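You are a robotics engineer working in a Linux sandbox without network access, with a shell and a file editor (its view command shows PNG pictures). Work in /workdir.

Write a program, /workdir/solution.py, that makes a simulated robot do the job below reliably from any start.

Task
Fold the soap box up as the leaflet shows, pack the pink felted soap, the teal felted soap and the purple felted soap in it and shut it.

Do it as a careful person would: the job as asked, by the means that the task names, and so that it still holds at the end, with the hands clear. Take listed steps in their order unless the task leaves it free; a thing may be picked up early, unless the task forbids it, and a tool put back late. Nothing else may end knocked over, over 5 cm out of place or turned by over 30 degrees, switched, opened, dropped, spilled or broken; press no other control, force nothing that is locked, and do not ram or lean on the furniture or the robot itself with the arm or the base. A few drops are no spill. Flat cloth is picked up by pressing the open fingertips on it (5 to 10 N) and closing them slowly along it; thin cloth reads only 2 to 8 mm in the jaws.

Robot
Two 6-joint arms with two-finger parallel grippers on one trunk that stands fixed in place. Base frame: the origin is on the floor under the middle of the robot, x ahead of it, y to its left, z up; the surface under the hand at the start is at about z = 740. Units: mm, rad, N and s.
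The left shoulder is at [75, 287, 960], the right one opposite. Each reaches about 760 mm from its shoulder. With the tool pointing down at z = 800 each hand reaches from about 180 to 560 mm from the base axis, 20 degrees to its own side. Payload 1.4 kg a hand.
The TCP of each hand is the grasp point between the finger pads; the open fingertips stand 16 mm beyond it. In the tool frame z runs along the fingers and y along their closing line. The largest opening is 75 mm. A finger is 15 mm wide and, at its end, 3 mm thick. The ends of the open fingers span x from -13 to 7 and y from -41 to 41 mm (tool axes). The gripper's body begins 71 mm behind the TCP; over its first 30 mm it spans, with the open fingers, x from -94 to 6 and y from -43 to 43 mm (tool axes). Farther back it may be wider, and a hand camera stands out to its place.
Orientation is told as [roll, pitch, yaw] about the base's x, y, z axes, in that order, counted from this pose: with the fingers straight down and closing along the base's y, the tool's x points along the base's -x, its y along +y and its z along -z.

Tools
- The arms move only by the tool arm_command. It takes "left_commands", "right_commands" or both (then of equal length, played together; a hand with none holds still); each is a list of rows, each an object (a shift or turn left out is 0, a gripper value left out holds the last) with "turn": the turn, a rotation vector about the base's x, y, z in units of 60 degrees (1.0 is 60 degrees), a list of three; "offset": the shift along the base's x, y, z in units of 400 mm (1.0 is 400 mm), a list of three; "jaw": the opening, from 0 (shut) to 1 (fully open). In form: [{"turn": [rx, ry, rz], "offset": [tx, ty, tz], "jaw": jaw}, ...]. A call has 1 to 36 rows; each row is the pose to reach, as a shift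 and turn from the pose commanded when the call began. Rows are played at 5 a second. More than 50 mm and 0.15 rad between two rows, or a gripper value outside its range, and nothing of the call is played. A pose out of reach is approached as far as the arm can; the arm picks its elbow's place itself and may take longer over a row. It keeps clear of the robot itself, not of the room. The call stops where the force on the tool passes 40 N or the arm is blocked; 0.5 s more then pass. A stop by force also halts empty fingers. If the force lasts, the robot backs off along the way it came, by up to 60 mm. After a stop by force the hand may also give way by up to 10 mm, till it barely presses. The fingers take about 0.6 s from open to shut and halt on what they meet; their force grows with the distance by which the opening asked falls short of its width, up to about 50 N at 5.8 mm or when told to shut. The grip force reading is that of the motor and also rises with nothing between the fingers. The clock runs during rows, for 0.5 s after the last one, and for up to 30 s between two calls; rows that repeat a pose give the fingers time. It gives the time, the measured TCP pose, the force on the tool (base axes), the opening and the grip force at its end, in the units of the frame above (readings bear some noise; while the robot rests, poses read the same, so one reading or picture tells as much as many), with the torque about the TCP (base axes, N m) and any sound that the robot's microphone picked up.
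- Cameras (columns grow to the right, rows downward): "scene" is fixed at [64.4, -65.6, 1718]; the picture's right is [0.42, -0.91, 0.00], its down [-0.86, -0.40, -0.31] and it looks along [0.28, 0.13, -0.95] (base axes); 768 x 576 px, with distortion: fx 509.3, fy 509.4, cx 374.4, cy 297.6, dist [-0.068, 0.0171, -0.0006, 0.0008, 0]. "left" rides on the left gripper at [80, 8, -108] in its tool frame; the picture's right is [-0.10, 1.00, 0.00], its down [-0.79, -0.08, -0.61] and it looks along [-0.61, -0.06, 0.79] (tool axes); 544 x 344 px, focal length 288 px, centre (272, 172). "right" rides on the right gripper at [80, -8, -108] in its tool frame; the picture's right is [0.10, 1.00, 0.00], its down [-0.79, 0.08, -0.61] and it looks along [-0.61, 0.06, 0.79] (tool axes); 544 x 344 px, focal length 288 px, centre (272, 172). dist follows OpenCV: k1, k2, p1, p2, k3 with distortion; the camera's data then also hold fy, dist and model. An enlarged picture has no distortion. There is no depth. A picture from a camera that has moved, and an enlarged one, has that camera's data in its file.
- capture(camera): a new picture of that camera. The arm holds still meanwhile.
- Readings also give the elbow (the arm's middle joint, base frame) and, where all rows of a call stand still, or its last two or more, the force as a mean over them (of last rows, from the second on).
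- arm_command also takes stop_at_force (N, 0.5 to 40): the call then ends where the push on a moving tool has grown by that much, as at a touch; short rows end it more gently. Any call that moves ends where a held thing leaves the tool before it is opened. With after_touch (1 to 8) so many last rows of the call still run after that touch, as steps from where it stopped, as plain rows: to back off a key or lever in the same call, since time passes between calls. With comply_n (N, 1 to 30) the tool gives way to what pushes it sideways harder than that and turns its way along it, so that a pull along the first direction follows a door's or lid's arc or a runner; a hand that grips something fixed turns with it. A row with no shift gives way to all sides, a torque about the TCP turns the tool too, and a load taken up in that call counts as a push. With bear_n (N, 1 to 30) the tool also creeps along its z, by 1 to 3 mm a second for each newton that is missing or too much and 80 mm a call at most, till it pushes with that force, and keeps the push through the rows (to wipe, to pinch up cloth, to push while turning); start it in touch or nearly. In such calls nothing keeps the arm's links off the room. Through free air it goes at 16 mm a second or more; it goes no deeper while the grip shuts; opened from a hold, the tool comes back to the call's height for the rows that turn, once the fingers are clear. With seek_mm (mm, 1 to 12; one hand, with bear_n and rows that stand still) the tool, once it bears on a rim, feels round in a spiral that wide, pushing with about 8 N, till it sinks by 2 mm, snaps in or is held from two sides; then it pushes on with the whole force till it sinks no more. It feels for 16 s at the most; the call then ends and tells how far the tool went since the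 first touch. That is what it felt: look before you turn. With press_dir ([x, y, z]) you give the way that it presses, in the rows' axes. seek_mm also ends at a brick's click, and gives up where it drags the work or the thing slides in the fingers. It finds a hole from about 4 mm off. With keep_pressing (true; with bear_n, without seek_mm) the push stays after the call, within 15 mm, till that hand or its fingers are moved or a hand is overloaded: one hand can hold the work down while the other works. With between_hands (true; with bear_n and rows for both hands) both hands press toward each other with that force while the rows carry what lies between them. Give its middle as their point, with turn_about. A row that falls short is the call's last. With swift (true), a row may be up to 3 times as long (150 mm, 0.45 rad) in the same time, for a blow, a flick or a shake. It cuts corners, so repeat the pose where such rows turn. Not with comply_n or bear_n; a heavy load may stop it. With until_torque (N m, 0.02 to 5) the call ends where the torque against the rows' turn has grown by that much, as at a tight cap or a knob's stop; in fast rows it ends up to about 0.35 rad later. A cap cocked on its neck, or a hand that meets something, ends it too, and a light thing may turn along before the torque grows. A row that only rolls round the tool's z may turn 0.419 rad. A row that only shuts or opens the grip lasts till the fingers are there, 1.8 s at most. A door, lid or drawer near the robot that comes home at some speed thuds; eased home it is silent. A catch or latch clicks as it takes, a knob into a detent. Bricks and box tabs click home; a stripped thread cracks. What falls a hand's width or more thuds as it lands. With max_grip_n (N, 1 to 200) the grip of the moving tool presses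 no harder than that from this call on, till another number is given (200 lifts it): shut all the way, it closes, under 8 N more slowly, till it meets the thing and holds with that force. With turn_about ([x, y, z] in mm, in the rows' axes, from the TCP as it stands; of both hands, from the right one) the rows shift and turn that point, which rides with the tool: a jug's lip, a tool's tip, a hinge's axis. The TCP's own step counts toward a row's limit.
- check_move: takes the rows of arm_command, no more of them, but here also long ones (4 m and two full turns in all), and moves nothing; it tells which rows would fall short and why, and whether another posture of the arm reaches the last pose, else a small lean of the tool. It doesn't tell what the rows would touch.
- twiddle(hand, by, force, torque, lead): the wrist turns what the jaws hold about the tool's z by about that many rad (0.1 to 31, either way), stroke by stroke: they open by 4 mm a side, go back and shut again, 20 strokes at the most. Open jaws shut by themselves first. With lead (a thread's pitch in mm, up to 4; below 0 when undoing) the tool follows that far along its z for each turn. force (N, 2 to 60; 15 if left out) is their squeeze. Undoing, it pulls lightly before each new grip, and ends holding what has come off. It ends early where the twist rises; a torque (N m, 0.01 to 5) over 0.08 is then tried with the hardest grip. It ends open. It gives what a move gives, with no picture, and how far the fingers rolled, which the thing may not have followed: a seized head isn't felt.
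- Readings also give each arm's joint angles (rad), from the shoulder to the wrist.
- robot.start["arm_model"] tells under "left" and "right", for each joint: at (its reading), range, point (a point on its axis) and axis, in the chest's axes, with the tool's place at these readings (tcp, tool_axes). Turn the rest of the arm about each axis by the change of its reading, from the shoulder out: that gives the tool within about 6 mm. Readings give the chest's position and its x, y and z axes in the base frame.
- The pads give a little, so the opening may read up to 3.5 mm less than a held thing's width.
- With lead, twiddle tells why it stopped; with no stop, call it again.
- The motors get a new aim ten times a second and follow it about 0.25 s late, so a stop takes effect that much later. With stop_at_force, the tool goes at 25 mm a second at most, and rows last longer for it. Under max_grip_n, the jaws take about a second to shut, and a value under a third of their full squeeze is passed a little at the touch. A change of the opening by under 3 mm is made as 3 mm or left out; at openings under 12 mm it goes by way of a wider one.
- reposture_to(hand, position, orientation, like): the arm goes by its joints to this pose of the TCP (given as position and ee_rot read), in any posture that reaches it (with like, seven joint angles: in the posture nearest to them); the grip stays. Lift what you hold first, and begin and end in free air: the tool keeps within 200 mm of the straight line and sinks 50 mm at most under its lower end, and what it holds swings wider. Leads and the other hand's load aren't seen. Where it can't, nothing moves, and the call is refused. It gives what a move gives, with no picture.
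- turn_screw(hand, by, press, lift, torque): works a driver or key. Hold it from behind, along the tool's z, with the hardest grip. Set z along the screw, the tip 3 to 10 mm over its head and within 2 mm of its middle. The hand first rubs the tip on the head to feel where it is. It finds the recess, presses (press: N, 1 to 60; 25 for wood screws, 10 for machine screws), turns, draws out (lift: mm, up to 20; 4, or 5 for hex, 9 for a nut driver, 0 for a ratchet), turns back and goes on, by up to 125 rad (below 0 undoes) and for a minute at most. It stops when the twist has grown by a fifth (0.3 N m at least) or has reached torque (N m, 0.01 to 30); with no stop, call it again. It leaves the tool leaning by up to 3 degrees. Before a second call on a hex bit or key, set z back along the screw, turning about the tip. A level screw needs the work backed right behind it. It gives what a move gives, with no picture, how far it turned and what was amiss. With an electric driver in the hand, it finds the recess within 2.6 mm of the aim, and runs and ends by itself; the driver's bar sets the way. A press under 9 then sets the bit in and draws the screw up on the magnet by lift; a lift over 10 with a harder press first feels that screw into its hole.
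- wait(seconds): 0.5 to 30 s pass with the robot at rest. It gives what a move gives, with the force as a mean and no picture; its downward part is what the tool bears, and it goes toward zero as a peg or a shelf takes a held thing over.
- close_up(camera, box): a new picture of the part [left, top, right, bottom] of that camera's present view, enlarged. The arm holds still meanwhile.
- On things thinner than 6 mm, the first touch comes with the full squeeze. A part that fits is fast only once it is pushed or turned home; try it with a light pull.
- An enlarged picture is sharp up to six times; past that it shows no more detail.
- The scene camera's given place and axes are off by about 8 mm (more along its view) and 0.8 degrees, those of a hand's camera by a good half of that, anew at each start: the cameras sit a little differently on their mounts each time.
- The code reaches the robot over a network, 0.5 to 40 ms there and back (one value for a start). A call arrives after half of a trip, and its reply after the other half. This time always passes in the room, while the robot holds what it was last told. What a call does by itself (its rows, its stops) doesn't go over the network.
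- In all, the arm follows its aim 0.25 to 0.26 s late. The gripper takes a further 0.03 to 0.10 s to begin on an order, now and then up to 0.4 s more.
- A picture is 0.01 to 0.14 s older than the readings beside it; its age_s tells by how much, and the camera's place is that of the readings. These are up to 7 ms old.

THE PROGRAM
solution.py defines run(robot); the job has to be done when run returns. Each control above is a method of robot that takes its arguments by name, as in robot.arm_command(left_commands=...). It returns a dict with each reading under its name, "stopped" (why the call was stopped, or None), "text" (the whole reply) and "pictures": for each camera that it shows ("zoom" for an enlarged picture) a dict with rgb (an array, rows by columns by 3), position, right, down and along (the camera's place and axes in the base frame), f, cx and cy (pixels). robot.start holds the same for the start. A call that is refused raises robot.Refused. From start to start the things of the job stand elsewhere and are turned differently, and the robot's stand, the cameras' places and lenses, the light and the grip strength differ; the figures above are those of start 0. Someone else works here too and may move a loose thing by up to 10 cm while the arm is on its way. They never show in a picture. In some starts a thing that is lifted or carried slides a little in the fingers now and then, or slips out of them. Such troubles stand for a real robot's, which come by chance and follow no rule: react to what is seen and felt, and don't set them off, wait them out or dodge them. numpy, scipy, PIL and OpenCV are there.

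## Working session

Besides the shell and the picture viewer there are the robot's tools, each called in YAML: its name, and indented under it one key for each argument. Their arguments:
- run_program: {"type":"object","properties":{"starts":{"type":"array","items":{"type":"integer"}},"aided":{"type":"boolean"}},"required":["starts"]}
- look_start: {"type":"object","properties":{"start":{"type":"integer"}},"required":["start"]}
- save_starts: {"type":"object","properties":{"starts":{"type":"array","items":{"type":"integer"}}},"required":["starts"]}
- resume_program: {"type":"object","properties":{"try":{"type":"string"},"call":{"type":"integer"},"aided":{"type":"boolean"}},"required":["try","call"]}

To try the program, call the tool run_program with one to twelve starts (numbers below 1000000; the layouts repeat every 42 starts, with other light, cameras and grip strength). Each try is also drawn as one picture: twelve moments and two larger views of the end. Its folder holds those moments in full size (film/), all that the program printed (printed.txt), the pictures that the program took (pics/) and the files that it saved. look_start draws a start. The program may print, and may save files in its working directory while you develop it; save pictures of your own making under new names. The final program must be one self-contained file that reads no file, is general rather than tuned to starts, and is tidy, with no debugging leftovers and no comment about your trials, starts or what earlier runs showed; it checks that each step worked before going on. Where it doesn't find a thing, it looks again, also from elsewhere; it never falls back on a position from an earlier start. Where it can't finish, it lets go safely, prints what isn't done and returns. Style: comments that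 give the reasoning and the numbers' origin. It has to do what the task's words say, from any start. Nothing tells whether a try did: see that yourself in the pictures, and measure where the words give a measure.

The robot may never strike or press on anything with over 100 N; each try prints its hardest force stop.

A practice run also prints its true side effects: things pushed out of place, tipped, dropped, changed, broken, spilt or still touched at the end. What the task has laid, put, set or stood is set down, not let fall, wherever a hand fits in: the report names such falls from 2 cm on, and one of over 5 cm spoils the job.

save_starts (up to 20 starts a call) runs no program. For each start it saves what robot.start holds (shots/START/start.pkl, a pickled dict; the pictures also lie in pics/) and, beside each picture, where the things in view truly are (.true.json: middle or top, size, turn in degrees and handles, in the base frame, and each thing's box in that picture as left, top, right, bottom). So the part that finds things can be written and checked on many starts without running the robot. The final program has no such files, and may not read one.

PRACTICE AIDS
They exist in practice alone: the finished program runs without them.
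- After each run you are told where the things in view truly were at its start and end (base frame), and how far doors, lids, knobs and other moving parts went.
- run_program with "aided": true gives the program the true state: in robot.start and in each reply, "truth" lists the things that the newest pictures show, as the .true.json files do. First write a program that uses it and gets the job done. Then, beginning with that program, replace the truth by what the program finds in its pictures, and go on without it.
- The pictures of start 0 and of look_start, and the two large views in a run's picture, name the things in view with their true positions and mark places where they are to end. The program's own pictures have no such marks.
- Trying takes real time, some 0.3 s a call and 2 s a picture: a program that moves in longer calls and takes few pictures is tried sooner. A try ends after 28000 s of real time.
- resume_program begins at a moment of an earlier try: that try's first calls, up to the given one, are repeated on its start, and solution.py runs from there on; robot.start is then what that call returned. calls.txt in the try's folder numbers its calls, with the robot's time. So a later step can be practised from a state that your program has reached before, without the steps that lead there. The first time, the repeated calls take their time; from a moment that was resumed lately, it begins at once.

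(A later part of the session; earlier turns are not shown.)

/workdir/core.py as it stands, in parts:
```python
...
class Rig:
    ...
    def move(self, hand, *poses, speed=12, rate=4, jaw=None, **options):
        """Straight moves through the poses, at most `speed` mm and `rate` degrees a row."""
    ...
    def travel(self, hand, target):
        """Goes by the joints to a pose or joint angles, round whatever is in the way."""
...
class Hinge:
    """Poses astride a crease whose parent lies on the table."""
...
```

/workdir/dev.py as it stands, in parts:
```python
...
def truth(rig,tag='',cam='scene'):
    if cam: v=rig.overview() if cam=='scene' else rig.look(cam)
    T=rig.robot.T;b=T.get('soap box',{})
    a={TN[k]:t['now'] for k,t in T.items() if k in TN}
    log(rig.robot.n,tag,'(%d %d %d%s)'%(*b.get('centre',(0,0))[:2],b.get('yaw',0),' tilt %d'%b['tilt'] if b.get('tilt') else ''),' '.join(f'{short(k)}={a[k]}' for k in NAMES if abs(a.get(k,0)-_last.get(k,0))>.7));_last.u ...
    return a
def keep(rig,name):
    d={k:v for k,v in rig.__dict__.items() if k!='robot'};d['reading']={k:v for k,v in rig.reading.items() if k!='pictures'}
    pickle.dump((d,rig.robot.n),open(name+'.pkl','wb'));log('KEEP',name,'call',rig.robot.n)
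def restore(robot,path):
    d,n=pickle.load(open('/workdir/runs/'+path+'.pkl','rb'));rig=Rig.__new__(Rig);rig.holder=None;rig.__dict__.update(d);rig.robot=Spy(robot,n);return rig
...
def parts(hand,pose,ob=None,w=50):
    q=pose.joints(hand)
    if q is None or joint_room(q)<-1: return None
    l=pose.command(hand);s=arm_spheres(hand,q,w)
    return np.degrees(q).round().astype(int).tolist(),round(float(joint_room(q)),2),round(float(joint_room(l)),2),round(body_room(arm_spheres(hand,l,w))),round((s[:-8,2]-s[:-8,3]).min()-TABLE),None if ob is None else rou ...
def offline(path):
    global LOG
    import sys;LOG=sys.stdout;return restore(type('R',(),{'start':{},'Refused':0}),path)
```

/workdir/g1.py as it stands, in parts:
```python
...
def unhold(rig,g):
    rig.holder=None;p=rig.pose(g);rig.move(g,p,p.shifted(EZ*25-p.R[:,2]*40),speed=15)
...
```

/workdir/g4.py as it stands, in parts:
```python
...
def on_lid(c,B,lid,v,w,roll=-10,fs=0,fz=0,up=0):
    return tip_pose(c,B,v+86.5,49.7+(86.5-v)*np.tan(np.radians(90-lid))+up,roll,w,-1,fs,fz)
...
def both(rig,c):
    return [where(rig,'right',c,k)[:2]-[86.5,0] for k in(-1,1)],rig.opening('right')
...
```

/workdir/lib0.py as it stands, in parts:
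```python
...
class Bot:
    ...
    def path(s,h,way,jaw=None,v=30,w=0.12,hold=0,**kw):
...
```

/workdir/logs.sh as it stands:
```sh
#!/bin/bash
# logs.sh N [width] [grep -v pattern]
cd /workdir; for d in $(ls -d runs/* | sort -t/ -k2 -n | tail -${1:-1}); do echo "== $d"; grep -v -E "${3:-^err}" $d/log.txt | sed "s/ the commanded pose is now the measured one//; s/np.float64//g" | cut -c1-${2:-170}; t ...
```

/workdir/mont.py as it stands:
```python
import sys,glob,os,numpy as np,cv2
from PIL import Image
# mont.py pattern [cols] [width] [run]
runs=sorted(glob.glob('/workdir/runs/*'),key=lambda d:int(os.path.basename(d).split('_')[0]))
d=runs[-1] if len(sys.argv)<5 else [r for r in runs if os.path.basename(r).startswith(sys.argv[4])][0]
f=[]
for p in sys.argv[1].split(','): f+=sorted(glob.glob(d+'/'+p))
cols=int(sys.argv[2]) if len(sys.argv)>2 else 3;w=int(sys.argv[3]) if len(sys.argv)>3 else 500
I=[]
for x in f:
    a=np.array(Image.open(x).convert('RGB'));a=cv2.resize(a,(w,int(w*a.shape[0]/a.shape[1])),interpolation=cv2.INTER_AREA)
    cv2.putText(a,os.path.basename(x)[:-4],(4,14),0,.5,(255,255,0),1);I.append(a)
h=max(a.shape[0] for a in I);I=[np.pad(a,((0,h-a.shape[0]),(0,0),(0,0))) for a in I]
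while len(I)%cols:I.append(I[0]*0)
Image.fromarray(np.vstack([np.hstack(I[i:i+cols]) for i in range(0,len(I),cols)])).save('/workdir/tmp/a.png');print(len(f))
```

View /workdir/tmp/a.png

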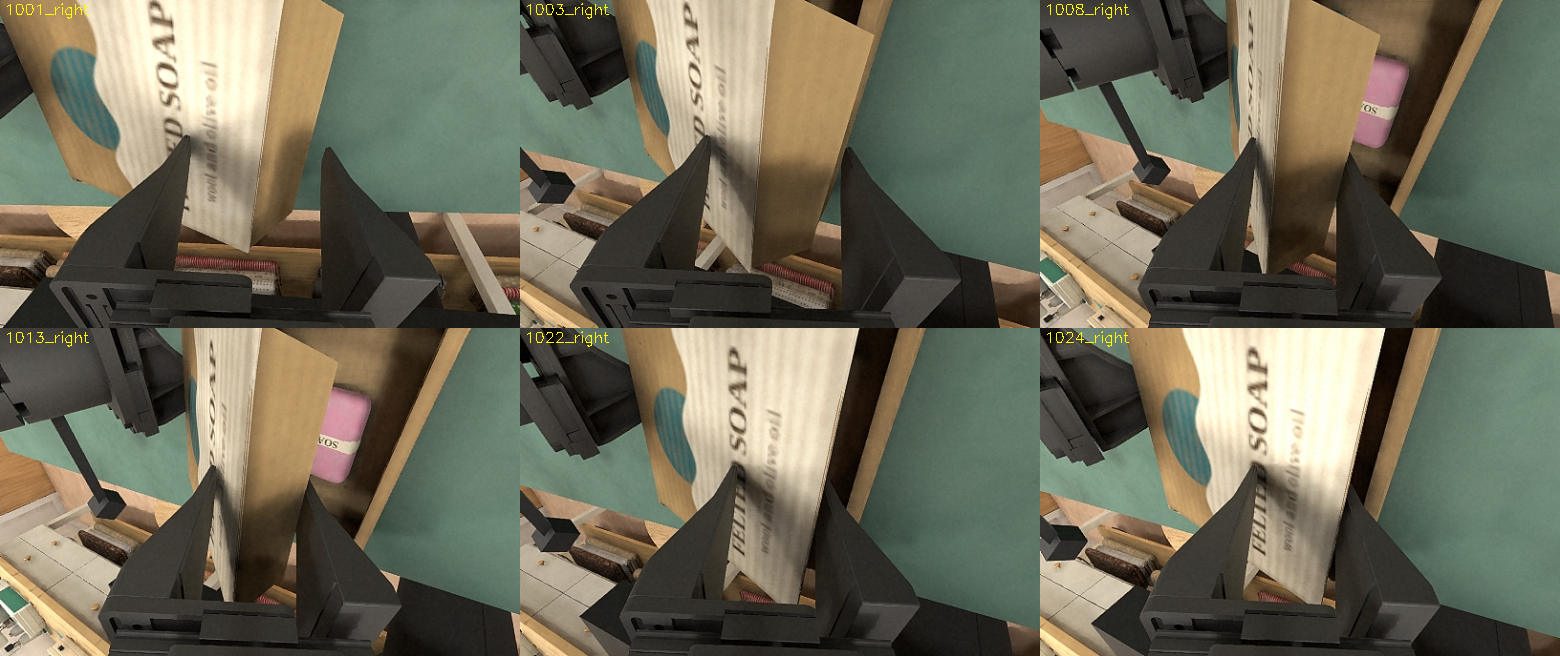

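```bash
cd /workdir
cat > solution.py <<'E'
import sys;sys.path.insert(0,'/workdir')
from g4 import *
def run(robot):
    rig=restore(robot,'072_start25/tucked');h='right';B=rig.belief.box;c=Hinge('front',0,1,0)
    rig.move(h,on_lid(c,B,86,-27,46,-20,fz=-.5),on_lid(c,B,86,-29,46,-8,fz=-.5),speed=5);log(both(rig,c));truth(rig,'',h)
    rig.move(h,on_lid(c,B,86,-30,75,-2,fz=-.5),jaw=75,speed=3);log(both(rig,c));truth(rig,'',h)
    for F in(2,6):
        rig.move(h,on_lid(c,B,90,-30,75,-1,fz=-F),speed=4);log(both(rig,c));truth(rig,F,h)
    rig.robot.wait(seconds=8);keep(rig,'home');rig.move(h,on_lid(c,B,90,-30,75,-1),on_lid(c,B,90,-30,75,-1,up=35),speed=2);truth(rig,'off',h)
    unhold(rig,'left');rig.travel(h,PARKED[h]);rig.travel('left',PARKED['left']);truth(rig,'end');rig.robot.wait(seconds=30);truth(rig,'later')
E
cat > tmp/c.py <<'E'
import sys;sys.path.insert(0,'/workdir')
from g4 import *
rig=offline('072_start25/tucked');B=rig.belief.box;c=Hinge('front',0,1,0)
for P in (on_lid(c,B,86,-29,46,-8,fz=-.5),on_lid(c,B,86,-30,75,-2,fz=-.5),on_lid(c,B,90,-30,75,-1,fz=-6),on_lid(c,B,90,-30,75,-1,up=35)): print(parts('right',P))
E
python3 tmp/c.py
```

```text
([58, 58, 57, 57, 87, -109], 0.16, 0.16, 108, 108, None)
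([58, 62, 50, 67, 89, -109], 0.16, 0.16, 107, 114, None)
([58, 64, 48, 68, 90, -109], 0.16, 0.16, 98, 107, None)
([58, 63, 41, 75, 90, -109], 0.16, 0.16, 133, 142, None)
```

resume_program:
  try: "072_start25"
  call: 945
  aided: true

```text
start 25: the program ran to its end; ended at 1618 s after 19 calls; force stops 0; side effects: none; picture: runs/073_start25/film.png
truly, at the start (base frame, mm): soap box middle [388.0, 188.0, 741.0], turned -5.0 degrees; pink felted soap middle [485.0, -131.0, 755.0], turned -97.0 degrees; soap box inside top [388.0, 190.0, 743.0], turned -5.0 degrees; teal felted soap middle [569.0, -140.0, 755.0], turned -97.0 degrees; purple felted soap middle [654.0, -150.0, 755.0], turned -97.0 degrees; soap box left front ear middle [268.0, 87.0, 741.0], turned to -0.0 degrees (shut 90.0, open 0.0); soap box left side middle [278.0, 199.0, 741.0], turned to 0.0 degrees (shut 90.0, open 0.0); soap box front wall middle [377.0, 79.0, 741.0], turned to -0.0 degrees (shut 90.0, open 0.0); soap box wall top middle [375.0, 52.0, 741.0], turned to -0.0 degrees (shut 90.0, open 0.0); soap box inner wall middle [372.0, 26.0, 741.0], turned to 0.0 degrees (shut 90.0, open 0.0); soap box left back ear middle [289.0, 308.0, 741.0], turned to 0.0 degrees (shut 90.0, open 0.0); soap box right front ear middle [487.0, 66.0, 741.0], turned to -0.0 degrees (shut 90.0, open 0.0); soap box back wall middle [398.0, 298.0, 741.0], turned to -0.0 degrees (shut 90.0, open 0.0); soap box right side middle [497.0, 178.0, 741.0], turned to 0.0 degrees (shut 90.0, open 0.0); soap box right back ear middle [508.0, 287.0, 741.0], turned to 0.0 degrees (shut 90.0, open 0.0); soap box left lid wing middle [309.0, 415.0, 741.0], turned to 0.0 degrees (shut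 90.0, open 0.0)
truly, at the end (base frame, mm): soap box middle [388.0, 189.0, 741.0], turned -12.0 degrees; soap box inside top [388.0, 191.0, 743.0], turned -12.0 degrees; soap box left back ear middle [347.0, 283.0, 765.0], turned to 89.7 degrees (shut 90.0, open 0.0); soap box left lid wing middle [309.0, 209.0, 767.0], turned to 90.5 degrees (shut 90.0, open 0.0); soap box left side middle [303.0, 207.0, 765.0], turned to 89.4 degrees (shut 90.0, open 0.0); soap box back wall middle [406.0, 274.0, 765.0], turned to 90.1 degrees (shut 90.0, open 0.0); soap box lid middle [389.0, 194.0, 785.0], turned to 92.2 degrees (shut 90.0, open 0.0); soap box right back ear middle [464.0, 258.0, 765.0], turned to 89.7 degrees (shut 90.0, open 0.0); soap box left front ear middle [314.0, 120.0, 765.0], turned to 89.6 degrees (shut 90.0, open 0.0)
truly, parts that move: soap box left front ear turns from 90 (shut) to 0 (open) degrees: -0 at the start, -0 to 89.6 on the way, 89.6 at the end; soap box left side turns from 90 (shut) to 0 (open) degrees: 0 at the start, 0 to 89.4 on the way, 89.4 at the end; soap box front wall turns from 90 (shut) to 0 (open) degrees: -0 at the start, -0 to 89.4 on the way, 89.4 at the end; soap box wall top turns from 90 (shut) to 0 (open) degrees: -0 at the start, -0 to 88.4 on the way, 88.4 at the end; soap box inner wall turns from 90 (shut) to 0 (open) degrees: 0 at the start, 0 to 90.7 on the way, 90.7 at the end; soap box left back ear turns from 90 (shut) to 0 (open) degrees: 0 at the start, 0 to 89.7 on the way, 89.7 at the end; soap box right front ear turns from 90 (shut) to 0 (open) degrees: -0 at the start, -0 to -0 on the way, -0 at the end; soap box back wall turns from 90 (shut) to 0 (open) degrees: -0 at the start, -0 to 90.6 on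 the way, 90.1 at the end
```

```bash
cd /workdir && ./logs.sh 1 200 'seen|^[0-9-]* [0-9-]* [0-9.-]* [0-9.-]*$'
```

```text
== runs/073_start25
([array([-11.6,  85.5]), array([-57.2,  75.5])], 46.6)
947  (388 189 -12) front=89.4 top=88.4 inner=90.7 back=85.4 lid=76.6 flap=123.0 far=89.1 FW=89.7 near=89.1 NW=90.6
([array([-20. ,  65.6]), array([-94.8,  60. ])], 75.0)
949  (388 189 -12) back=89.2 lid=83.3 flap=93.8
([array([-27.3,  50.2]), array([-102.2,   47.9])], 75.0)
951 2 (388 189 -12) back=90.5 lid=89.8 flap=90.5
([array([-28.,  46.]), array([-103. ,   44.3])], 75.0)
953 6 (388 189 -12) lid=91.9 flap=88.4
KEEP home call 954
957 off (388 189 -12) 
962 end (388 189 -12) FBE=89.7 NFE=89.6 NBE=89.7
964 later (388 189 -12) 
```

```bash
cd /workdir
ls runs/073_start25/pics/*.png; python3 mont.py 'pics/*zoom.png' 2 700
```

```text
runs/073_start25/pics/1025_right.png
runs/073_start25/pics/1027_right.png
runs/073_start25/pics/1029_right.png
runs/073_start25/pics/1031_right.png
runs/073_start25/pics/1033_right.png
runs/073_start25/pics/1037_right.png
runs/073_start25/pics/1042_zoom.png
runs/073_start25/pics/1045_zoom.png
2
```

View /workdir/tmp/a.png

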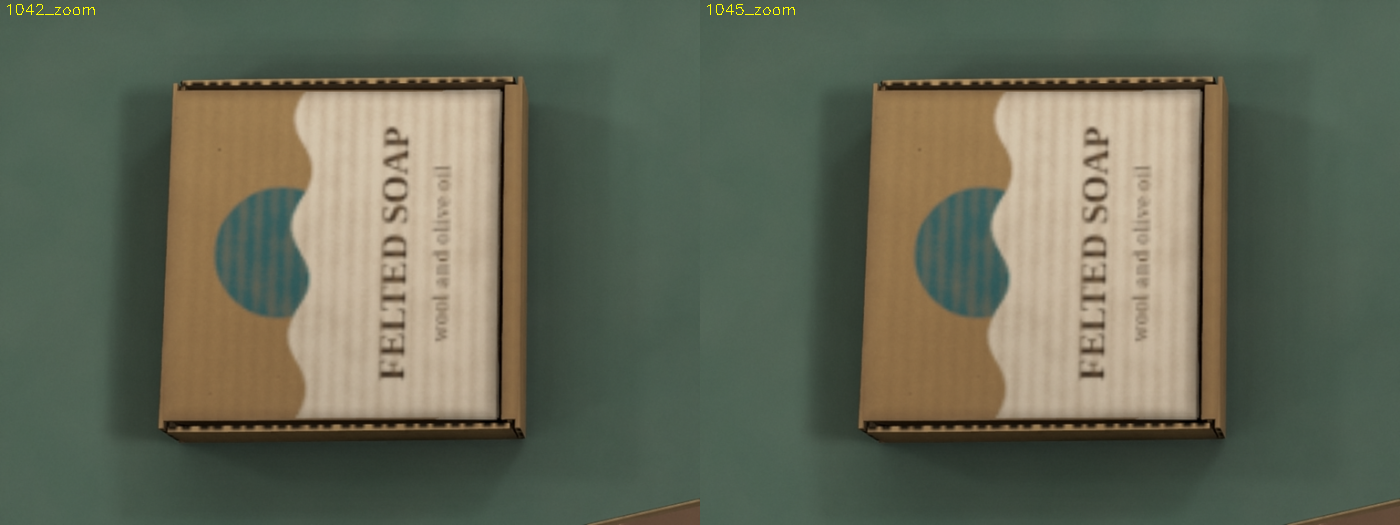

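```bash
cd /workdir && cat lay.py | head -40; python3 - <<'E'
import json,glob,numpy as np
for s in range(42):
    T={}
    for f in glob.glob(f'shots/{s}/pics/*.true.json'):
        for t in json.load(open(f))['things']: T.setdefault(t['name'],t)
    g=lambda n:('%4d %4d %4d'%(*T[n]['centre'][:2],T[n].get('yaw',0))) if n in T else ' '*14
    print('%2d'%s,'box',g('soap box'),'tray',g('soap tray'),'leaf',g('leaflet'),T['soap box']['foot_top_z'][0] if 'soap box' in T else '',[n for n in T if 'soap' not in n and n!='leaflet'])
E
```

```text
import json,glob,numpy as np
def truth(s):
    T={}
    for f in glob.glob(f'/workdir/shots/{s}/pics/*.true.json'):
        d=json.load(open(f))
        for t in (d if isinstance(d,list) else d.get('things',d)): T[t['name']]=t
    return T
if __name__=='__main__':
  names=set()
  for s in range(42):
    T=truth(s);names|=set(T)
    g=lambda n:(T[n]['centre'][:2],T[n].get('yaw')) if n in T else None
    f=lambda x:'   ?          ' if x is None else '%4d %4d %4d'%(*x[0],x[1])
    print(s,'|',f(g('soap box')),'|',f(g('soap tray')),'|',[ (k,f(g(k))) for k in T if 'soap' not in k])
  print(names)
 0 box  305  120    0 tray  382 -178  -91 leaf                740.0 []
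 1 box  519  224   12 tray  492 -188 -173 leaf                740.0 []
 2 box  417  170   13 tray  349 -188  177 leaf                740.0 []
 3 box  380  135   21 tray  308 -279   13 leaf                740.0 []
 4 box  302   13  -21 tray  386 -264  -83 leaf                740.0 []
 5 box  396  147  -29 tray                leaf                740.0 []
 6 box  403  215   20 tray  431 -108  -68 leaf                740.0 []
 7 box  487  129   32 tray                leaf                740.0 []
 8 box  384   -4   -4 tray                leaf                740.0 []
 9 box  351  162   -2 tray  448 -131 -104 leaf                740.0 []
10 box  384  286   -6 tray  361  -46  -82 leaf                740.0 []
11 box  545   94   29 tray  492 -277   11 leaf                740.0 []
12 box  430   87    3 tray  365 -247    0 leaf                740.0 []
13 box  420  207    7 tray                leaf                740.0 []
14 box  487   94  -12 tray  398 -317    6 leaf                740.0 []
15 box  345  225  -24 tray                leaf                740.0 []
16 box  538  225   16 tray                leaf                740.0 ['napkin basket']
17 box  477  161    7 tray  594 -145   87 leaf                740.0 []
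18 box  376  223    6 tray                leaf  601  267  -90 740.0 []
19 box  413  176   -7 tray  411 -172  161 leaf                740.0 []
20 box  387   31   33 tray  335 -252  -95 leaf                740.0 []
21 box  307  229   -4 tray  314 -170 -172 leaf                740.0 []
22 box  472  132   21 tray  409 -266  161 leaf                740.0 []
23 box  373   82   27 tray  273 -284  174 leaf                740.0 []
24 box  389  152   15 tray  265 -165  159 leaf  600  202  -84 740.0 []
25 box  388  188   -5 tray                leaf                740.0 []
26 box  326  199  -13 tray                leaf                740.0 []
27 box  475   64   13 tray                leaf                740.0 []
28 box  393   34    3 tray                leaf                740.0 []
29 box  406   71    9 tray                leaf                740.0 []
30 box  346   91    2 tray  343 -200  -97 leaf                740.0 []
31 box  363  178  -10 tray                leaf                740.0 ['napkin basket']
32 box  350  131    1 tray  398 -144   86 leaf                740.0 ['napkin basket']
33 box  429   10  -19 tray                leaf                740.0 []
34 box  384  141    9 tray  330 -239 -165 leaf                740.0 []
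35 box  421   87   14 tray  351 -204   60 leaf                740.0 []
36 box  423  169   26 tray  405 -201  172 leaf                740.0 []
37 box  422  200    9 tray                leaf  650  205  -91 740.0 []
38 box  407  160   40 tray  385 -136 -100 leaf                740.0 []
39 box  448  188    7 tray  469 -126  -99 leaf                740.0 []
40 box  418  165   11 tray                leaf                740.0 []
41 box  467  166    2 tray  542 -155  -85 leaf                740.0 []
```

```bash
cd /workdir && ls runs | tr '\n' ' '; python3 - <<'E'
import cv2,numpy as np
I=[]
for s in range(42):
    a=cv2.imread(f'/workdir/shots/{s}/pics/000_scene.png');a=cv2.resize(a,(272,204),interpolation=cv2.INTER_AREA);cv2.putText(a,str(s),(4,18),0,.6,(0,255,255),2);I.append(a)
cv2.imwrite('/workdir/tmp/a.png',np.vstack([np.hstack(I[i:i+7]) for i in range(0,42,7)]))
E
```

```text
004_start11 005_start11 006_start12 007_start12 008_start14 009_start14 010_start14 011_start14 012_start27 013_start27 014_start14 015_start14 016_start14 017_start25 018_start25 019_start25 020_start25 021_start25 022_start25 023_start25 024_start25 025_start25 026_start25 027_start25 028_start25 029_start25 030_start25 031_start25 032_start25 033_start25 034_start25 035_start25 036_start25 037_start25 038_start25 039_start18 039_start19 039_start25 040_start18 040_start25 041_start18 041_start25 042_start25 043_start25 044_start25 045_start25 046_start25 047_start25 048_start25 049_start25 050_start25 051_start25 052_start25 053_start25 054_start25 055_start25 056_start25 057_start25 058_start25 059_start25 060_start25 061_start25 062_start25 063_start25 064_start25 065_start25 066_start25 067_start25 068_start25 069_start25 070_start25 071_start25 072_start25 073_start25 
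```

View /workdir/tmp/a.png

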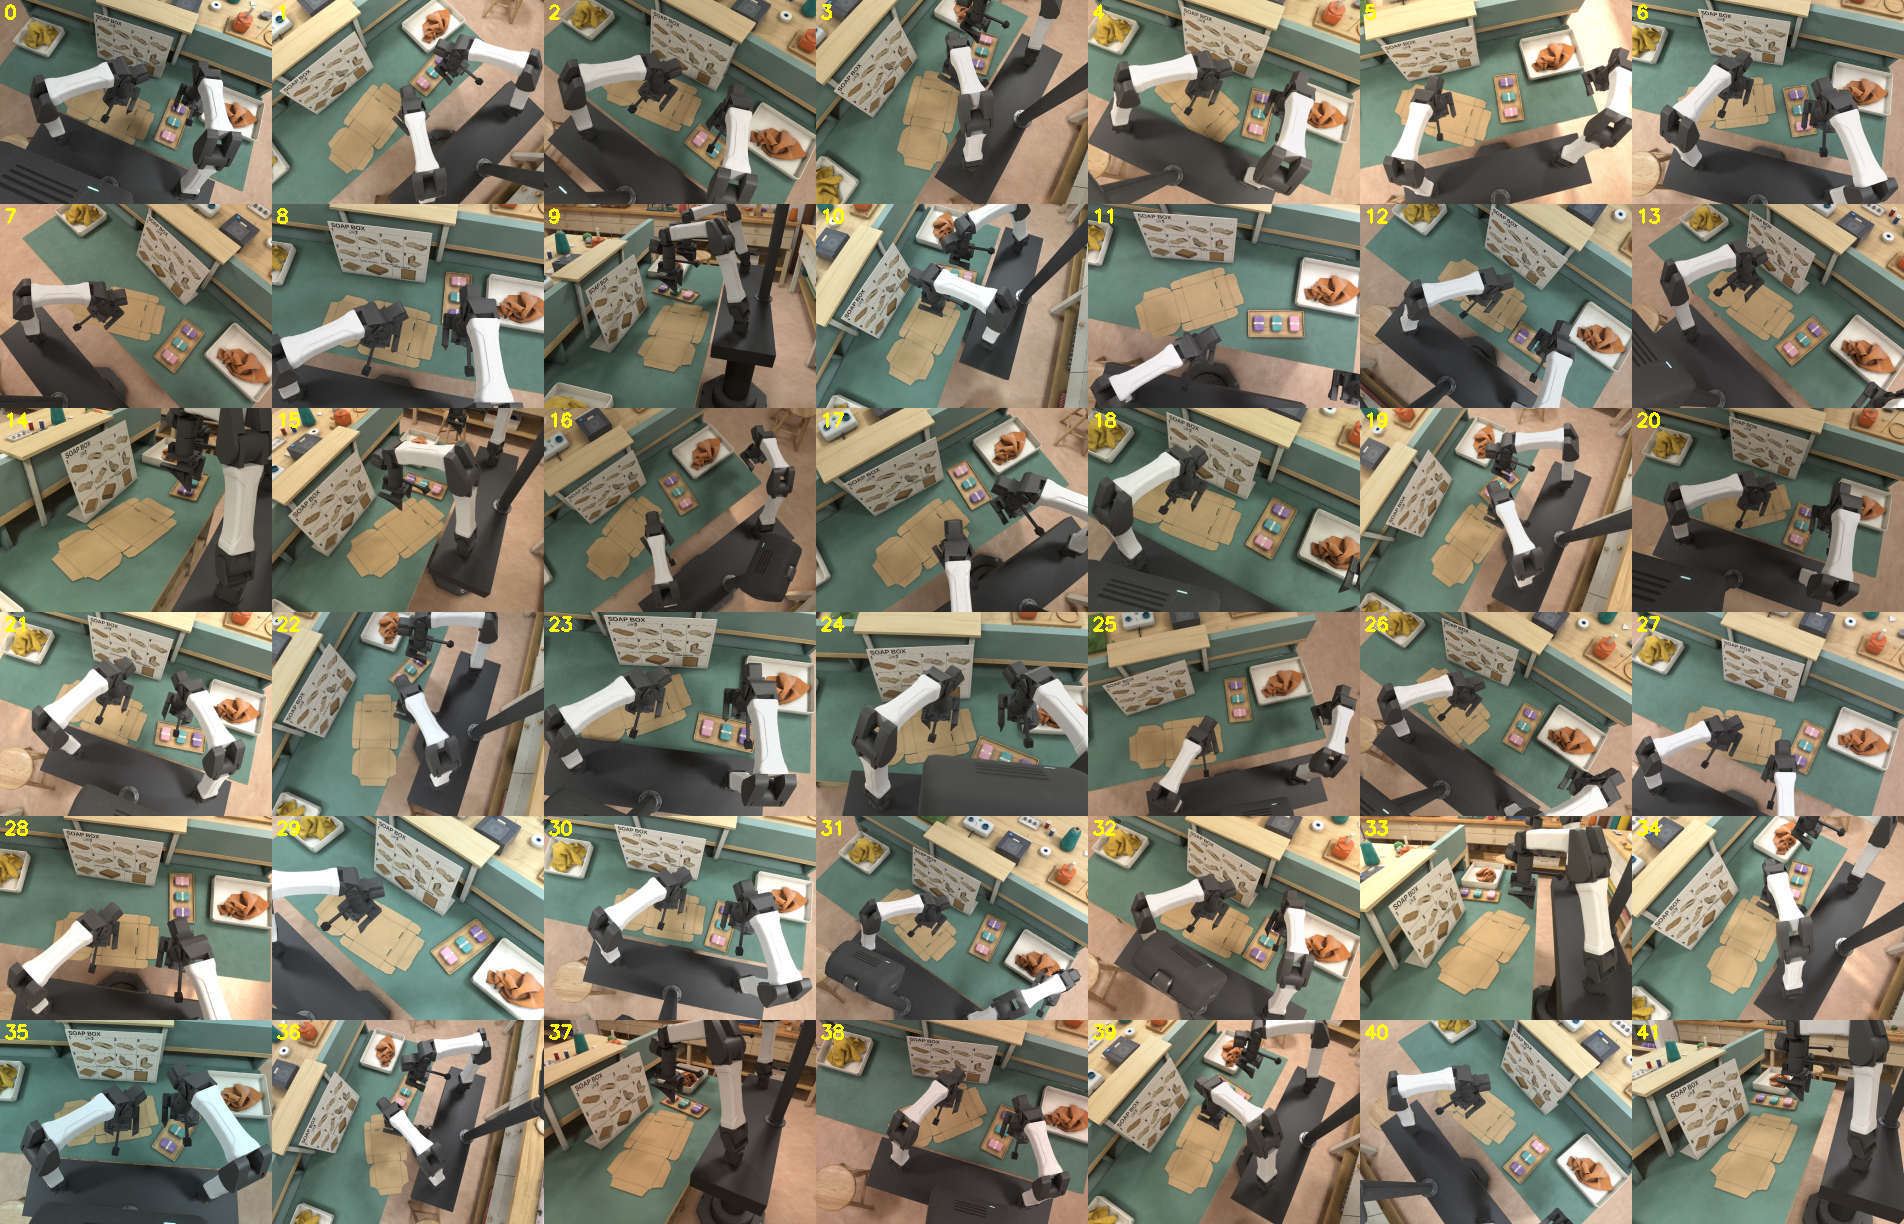

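```bash
cd /workdir && for r in 051 053 054 056; do echo "#### $r"; tail -n +3 runs/${r}_start25/solution.py; done; echo; grep -v -E 'near \[|seen|pressed \[|rolled \[| clamp ' runs/051_start25/log.txt | cut -c1-170; cut -c1-170 runs/053_start25/log.txt;  cut -c1-170 runs/056_start25/log.txt | head -24
```

```text
#### 051
def run(robot):
    rig=restore(robot,'042_start25/near_back_ear');front(rig)
#### 053
def run(robot):
    rig=restore(robot,'052_start25/above');B=rig.belief.box;g='left';h='right'
    c=Hinge('front',0,-1,24);P=rig.goal[g].shifted(-EZ*10)
    for F in (2,20):
        ok=rig.move(g,P.pushing(-EZ*F),speed=4);log(F,ok,B.local(rig.pose(g).x),rig.push(g,P.at)@B.R,where(rig,h,c,1));truth(rig,'',h)
    keep(rig,'pressed')
    for w in (7,4):
        rig.grip(h,w);log(w,where(rig,h,c,1),rig.reading[h+'_gripper_force']);truth(rig,'',h)
    for F in (26,32):
        ok=rig.move(g,P.pushing(-EZ*F),speed=4);log(F,ok,B.local(rig.pose(g).x),rig.push(g,P.at)@B.R,where(rig,h,c,1));truth(rig,'',h)
    rig.grip(h,11);log(where(rig,h,c,1),rig.reading[h+'_gripper_force']);truth(rig,'',h)
    rig.look(g)
    p=rig.pose(g);rig.move(g,p,p.shifted(EZ*25-p.R[:,2]*40),speed=15);truth(rig,'off',h)
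    p=rig.pose(h);rig.move(h,p);rig.grip(h,30);truth(rig,'free',h);truth(rig,'','scene')
#### 054
def run(robot):
    rig=restore(robot,'053_start25/pressed');B=rig.belief.box;g='left';h='right';P=rig.goal[g]
    rig.grip(h,7);truth(rig,'',h);rig.grip(h,12);truth(rig,'',h)
    rig.move(g,P.pushing(-EZ*28),speed=4);truth(rig,'',h)
    p=rig.pose(g);rig.move(g,p,p.shifted(EZ*25-p.R[:,2]*40),speed=15);a=truth(rig,'off',h)
    if a['top']<85: return
    p=rig.pose(h);rig.move(h,p);rig.grip(h,30);rig.move(h,p.shifted(-p.R[:,2]*75));rig.travel(g,PARKED[g]);see(rig,['scene','right'],tag='latched');keep(rig,'latched')
    ear(rig,'far back ear',60,90);keep(rig,'ears')
    g,cp=choose(rig,'flap',(0,),lambda c,b:[c.pose(b,10,1,-3,54,16,.15,2),c.pose(b,2,1,35,40,16,0,2)]);rig.travel(OTHER[g],PARKED[OTHER[g]])
    for k in range(5):
        hover(rig,g,cp,tag='pr')
        if rig.belief.box.angles['flap']>22: break
        prise(rig,g,cp)
    else: return
    keep(rig,'prised');back_up(rig);keep(rig,'laid')
#### 056
def run(robot):
    rig=restore(robot,'053_start25/pressed');B=rig.belief.box;g='left';h='right';P=rig.goal[g]
    rig.grip(h,7);truth(rig,'',h);rig.grip(h,12);truth(rig,'',h)
    rig.move(g,P.pushing(-EZ*28),speed=4);truth(rig,'',h)
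    p=rig.pose(g);rig.move(g,p,p.shifted(EZ*15-p.R[:,2]*25),speed=15);rig.travel(g,PARKED[g]);a=truth(rig,'off',h)
    if a['top']<85: return
    p=rig.pose(h);rig.move(h,p);rig.grip(h,30);rig.move(h,p.shifted(-p.R[:,2]*75));see(rig,['scene','right'],tag='latched');keep(rig,'latched')
    ear(rig,'far back ear',60,90);keep(rig,'ears')
    g,cp=choose(rig,'flap',(0,),lambda c,b:[c.pose(b,10,1,-3,54,16,.15,2),c.pose(b,2,1,35,40,16,0,2)]);rig.travel(OTHER[g],PARKED[OTHER[g]])
    for k in range(5):
        hover(rig,g,cp,tag='pr')
        if rig.belief.box.angles['flap']>22: break
        prise(rig,g,cp)
    else: return
    keep(rig,'prised');back_up(rig);keep(rig,'laid')

team 4 87 9.2 -1 15 [  0.  -86.5   0. ] [30.  35.   1.5] [ 0.2 -0.4 -0.9] [-1.   0.  -0.3]
choose top left [   0.  -133.5    0. ] -1 20 24.3
265 pr (382 190 -7) far=75.7 FFE=72.2 FBE=-3.4 near=73.9 NFE=71.3 NBE=74.8
284 pr (382 190 -7) top=10.3
303 pr (380 192 -8) top=17.9 inner=1.3
322 pr (380 195 -8) front=0.9 top=24.2
KEEP prised call 322
326  (380 195 -8) 
 pinch [ -8.1  31.7 -10.   31.4   1.9  57. ]
337  (380 195 -7) front=-0.1 top=46.1 inner=34.7
339  (380 195 -7) front=42.3 top=30.1 inner=16.9
 top [-13.7  78.7   1.9]
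342  (380 195 -7) front=72.9 top=15.2 inner=4.0 FFE=84.2 NFE=83.8
347 lifted (380 195 -7) front=39.8 top=25.2 inner=15.7 FFE=72.3 NFE=71.5
KEEP lifted call 347
351  (380 195 -7) front=90.9 top=31.5 inner=18.9 FFE=98.1 near=74.8 NFE=99.0
 roll 30 45 45 [ 1.5 34.2 45.8] [-0.   4.5 -2.1] 0.4
353  (380 195 -7) front=93.9 top=37.0 inner=23.2 FFE=106.0 near=76.2 NFE=106.0
 roll 30 30 42 [ 2.7 39.9 43.4] [  1.    6.9 -10.2] 2.8
357  (381 195 -7) top=43.0 inner=30.8 far=78.1 FFE=111.5 near=77.9 NFE=112.0
 roll 30 15 39 [ 1.4 45.1 40. ] [  1.3   7.9 -23.1] 0.0
361  (381 195 -7) front=92.8 top=49.8 inner=40.4 far=83.2 FFE=114.7 near=83.2 NFE=115.2
 roll 29 5 35 [ 2.2 51.5 36.6] [  1.6   7.8 -24.8] 10.6
363  (381 195 -7) front=92.1 top=46.8 inner=47.6 far=84.1 FFE=113.8 near=84.2 NFE=114.3
 roll 25 0 28 [ 1.4 52.3 33.1] [  1.8   7.7 -25.9] 26.9
365  (381 195 -7) top=26.5 inner=75.8 far=84.9 FFE=110.0 near=85.0 NFE=110.5
 roll 21 0 20 [ 0.5 52.9 26.8] [  2.1   8.2 -27.1] 40.4
367  (381 195 -7) front=91.3 top=3.9 inner=102.9 FFE=104.8 NFE=105.2
 roll 20 0 13 [ 1.7  7.7 14.1] [ -0.3   1.6 -14.7] 11.0
369  (381 195 -7) front=90.5 top=49.4 inner=122.3 far=87.6 FFE=89.9 near=87.6 NFE=89.9
 roll 20 0 10 [ 1.1  6.6 11.8] [-0.4  1.4 -9.9] 21.3
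371  (381 195 -7) top=52.6
KEEP clamped call 371
 shut [1.1 7.  8.5] 39.2
373  (381 195 -7) top=57.5
379 rolled (380 195 -7) front=59.6 top=32.1 inner=77.6 far=84.6 FFE=84.7 near=85.3 NFE=85.1
KEEP rolled call 379
2 True [ 65.2 -83.7  52.6] [ 0.1  0.6 -1.5] [-0.8  6.9 10.7]
382  (393 192 -9) front=90.5 top=57.3 inner=119.9 far=87.9 FBE=-3.4 near=87.9 NFE=89.9 NBE=74.4
20 True [ 65.7 -83.8  52.5] [  0.1   0.7 -19.5] [-1.6  6.3 10.7]
384  (393 192 -9) top=69.5 inner=108.6
KEEP pressed call 384
7 [-1.5  6.1  9.2] 21.6
386  (393 192 -9) top=77.1 inner=103.2 far=88.7 near=88.7
4 [-0.9  7.2  8.7] 34.1
388  (393 192 -9) front=89.7 top=78.2 inner=102.2
26 True [ 65.4 -83.6  52.8] [  0.2   0.6 -25.6] [-0.9  7.2  8.7]
390  (393 192 -9) 
32 True [ 62.5 -83.8  49.3] [  0.2   1.1 -30.6] [-1.2  6.9  8.7]
392  (393 192 -9) 
  TEXT 393 ['heard: click, click']
[-3.2  6.5 11.2] 0.1
394  (393 192 -9) top=92.7 inner=87.9 far=89.5 near=89.5
397 off (393 192 -9) 
400 free (394 193 -9) top=91.5
401  (394 193 -9) 
386  (393 192 -9) front=90.3 top=77.1 inner=103.2 far=88.7 FBE=-3.4 near=88.7 NFE=89.8 NBE=74.4
  TEXT 387 ['heard: click, click']
388  (393 192 -9) top=81.8 inner=98.1
390  (393 192 -9) top=90.1 inner=90.5
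393 off (393 192 -9) front=89.4
398 latched (393 192 -9) top=88.8
   seen [399.7 194.3] -9.0 {} [ 897. 1282.]
KEEP latched call 398
choose far back ear left -1 15 16.0 True top 0.2
403  (393 192 -9) 
   seen [398.6 195.5] -9.0 {} [ 767. 1116.]
  swept 60 [ 2.1 -0.8  2.5] [-0.1  0.1  0.2] 27.2 25.9
412  (395 192 -9) FBE=60.3
  swept 125.0 [-6.1  0.9  4. ] [-0.1  1.7 -0. ] 56.0 55.5
415  (395 192 -9) FFE=89.6 FBE=115.1
  swept 60.0 [ 4.5 -0.5  2.8] [-0.1 -1.1  0.1] 27.2 27.1
421 after (396 191 -9) FBE=67.3
   seen [401.7 192.5] -9.4 {} [ 796. 1060.]
KEEP ears call 421
choose flap left [  0. 297.   0.] 1 0 30.1
425 pr (396 191 -9) 
   seen [398.9 197.4] -9.3 {} [842. 960.]
 near [  4.1   3.1 -38.9   1.2  43.    5.6]
 pressed [  5.5   4.1 -37.4   2.   43.    5.7]
```

```bash
cd /workdir && ls && wc -l src/*.py *.py
```

```text
__pycache__
build.py
card.py
core.py
dev.py
e1.py
e10.py
e11.py
e12.py
e13.py
e14.py
e15.py
e16.py
e17.py
e18.py
e19.py
e2.py
e20.py
e21.py
e22.py
e23.py
e24.py
e25.py
e3.py
e4.py
e5.py
e6.py
e7.py
e8.py
e9.py
f1.py
f2.py
fit0.py
fit1.py
fit2.py
g1.py
g2.py
g3.py
g4.py
k0.py
k1.py
k2.py
k3.py
k4.py
kin.py
last.sh
lay.py
lib0.py
lib1.py
logs.sh
mont.py
p1.py
pics
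runs
shots
solution.py
src
start0
t1.py
t10.py
t11.py
t12.py
t13.py
t14.py
t2.py
t3.py
t4.py
t5.py
t6.py
t7.py
t8.py
t9.py
tmp
util.py
v1.py
   213 src/a_geom.py
   312 src/b_see.py
   303 src/c_move.py
    74 src/d_fold.py
     3 build.py
    28 card.py
   902 core.py
    90 dev.py
    14 e1.py
    26 e10.py
    26 e11.py
    25 e12.py
    16 e13.py
    39 e14.py
    27 e15.py
    23 e16.py
    24 e17.py
    50 e18.py
    55 e19.py
    18 e2.py
    22 e20.py
    13 e21.py
    50 e22.py
    21 e23.py
     5 e24.py
    22 e25.py
    32 e3.py
    15 e4.py
    36 e5.py
    32 e6.py
    26 e7.py
    32 e8.py
    31 e9.py
    85 f1.py
    96 f2.py
    54 fit0.py
    11 fit1.py
    25 fit2.py
   111 g1.py
    78 g2.py
    76 g3.py
   101 g4.py
    21 k0.py
    13 k1.py
    11 k2.py
    17 k3.py
     8 k4.py
    62 kin.py
    15 lay.py
    54 lib0.py
    71 lib1.py
    15 mont.py
    21 p1.py
    10 solution.py
    12 t1.py
     9 t10.py
     8 t11.py
     5 t12.py
    11 t13.py
     5 t14.py
    16 t2.py
    10 t3.py
    18 t4.py
     8 t5.py
    23 t6.py
     9 t7.py
    16 t8.py
    11 t9.py
    19 util.py
    12 v1.py
  3752 total
```

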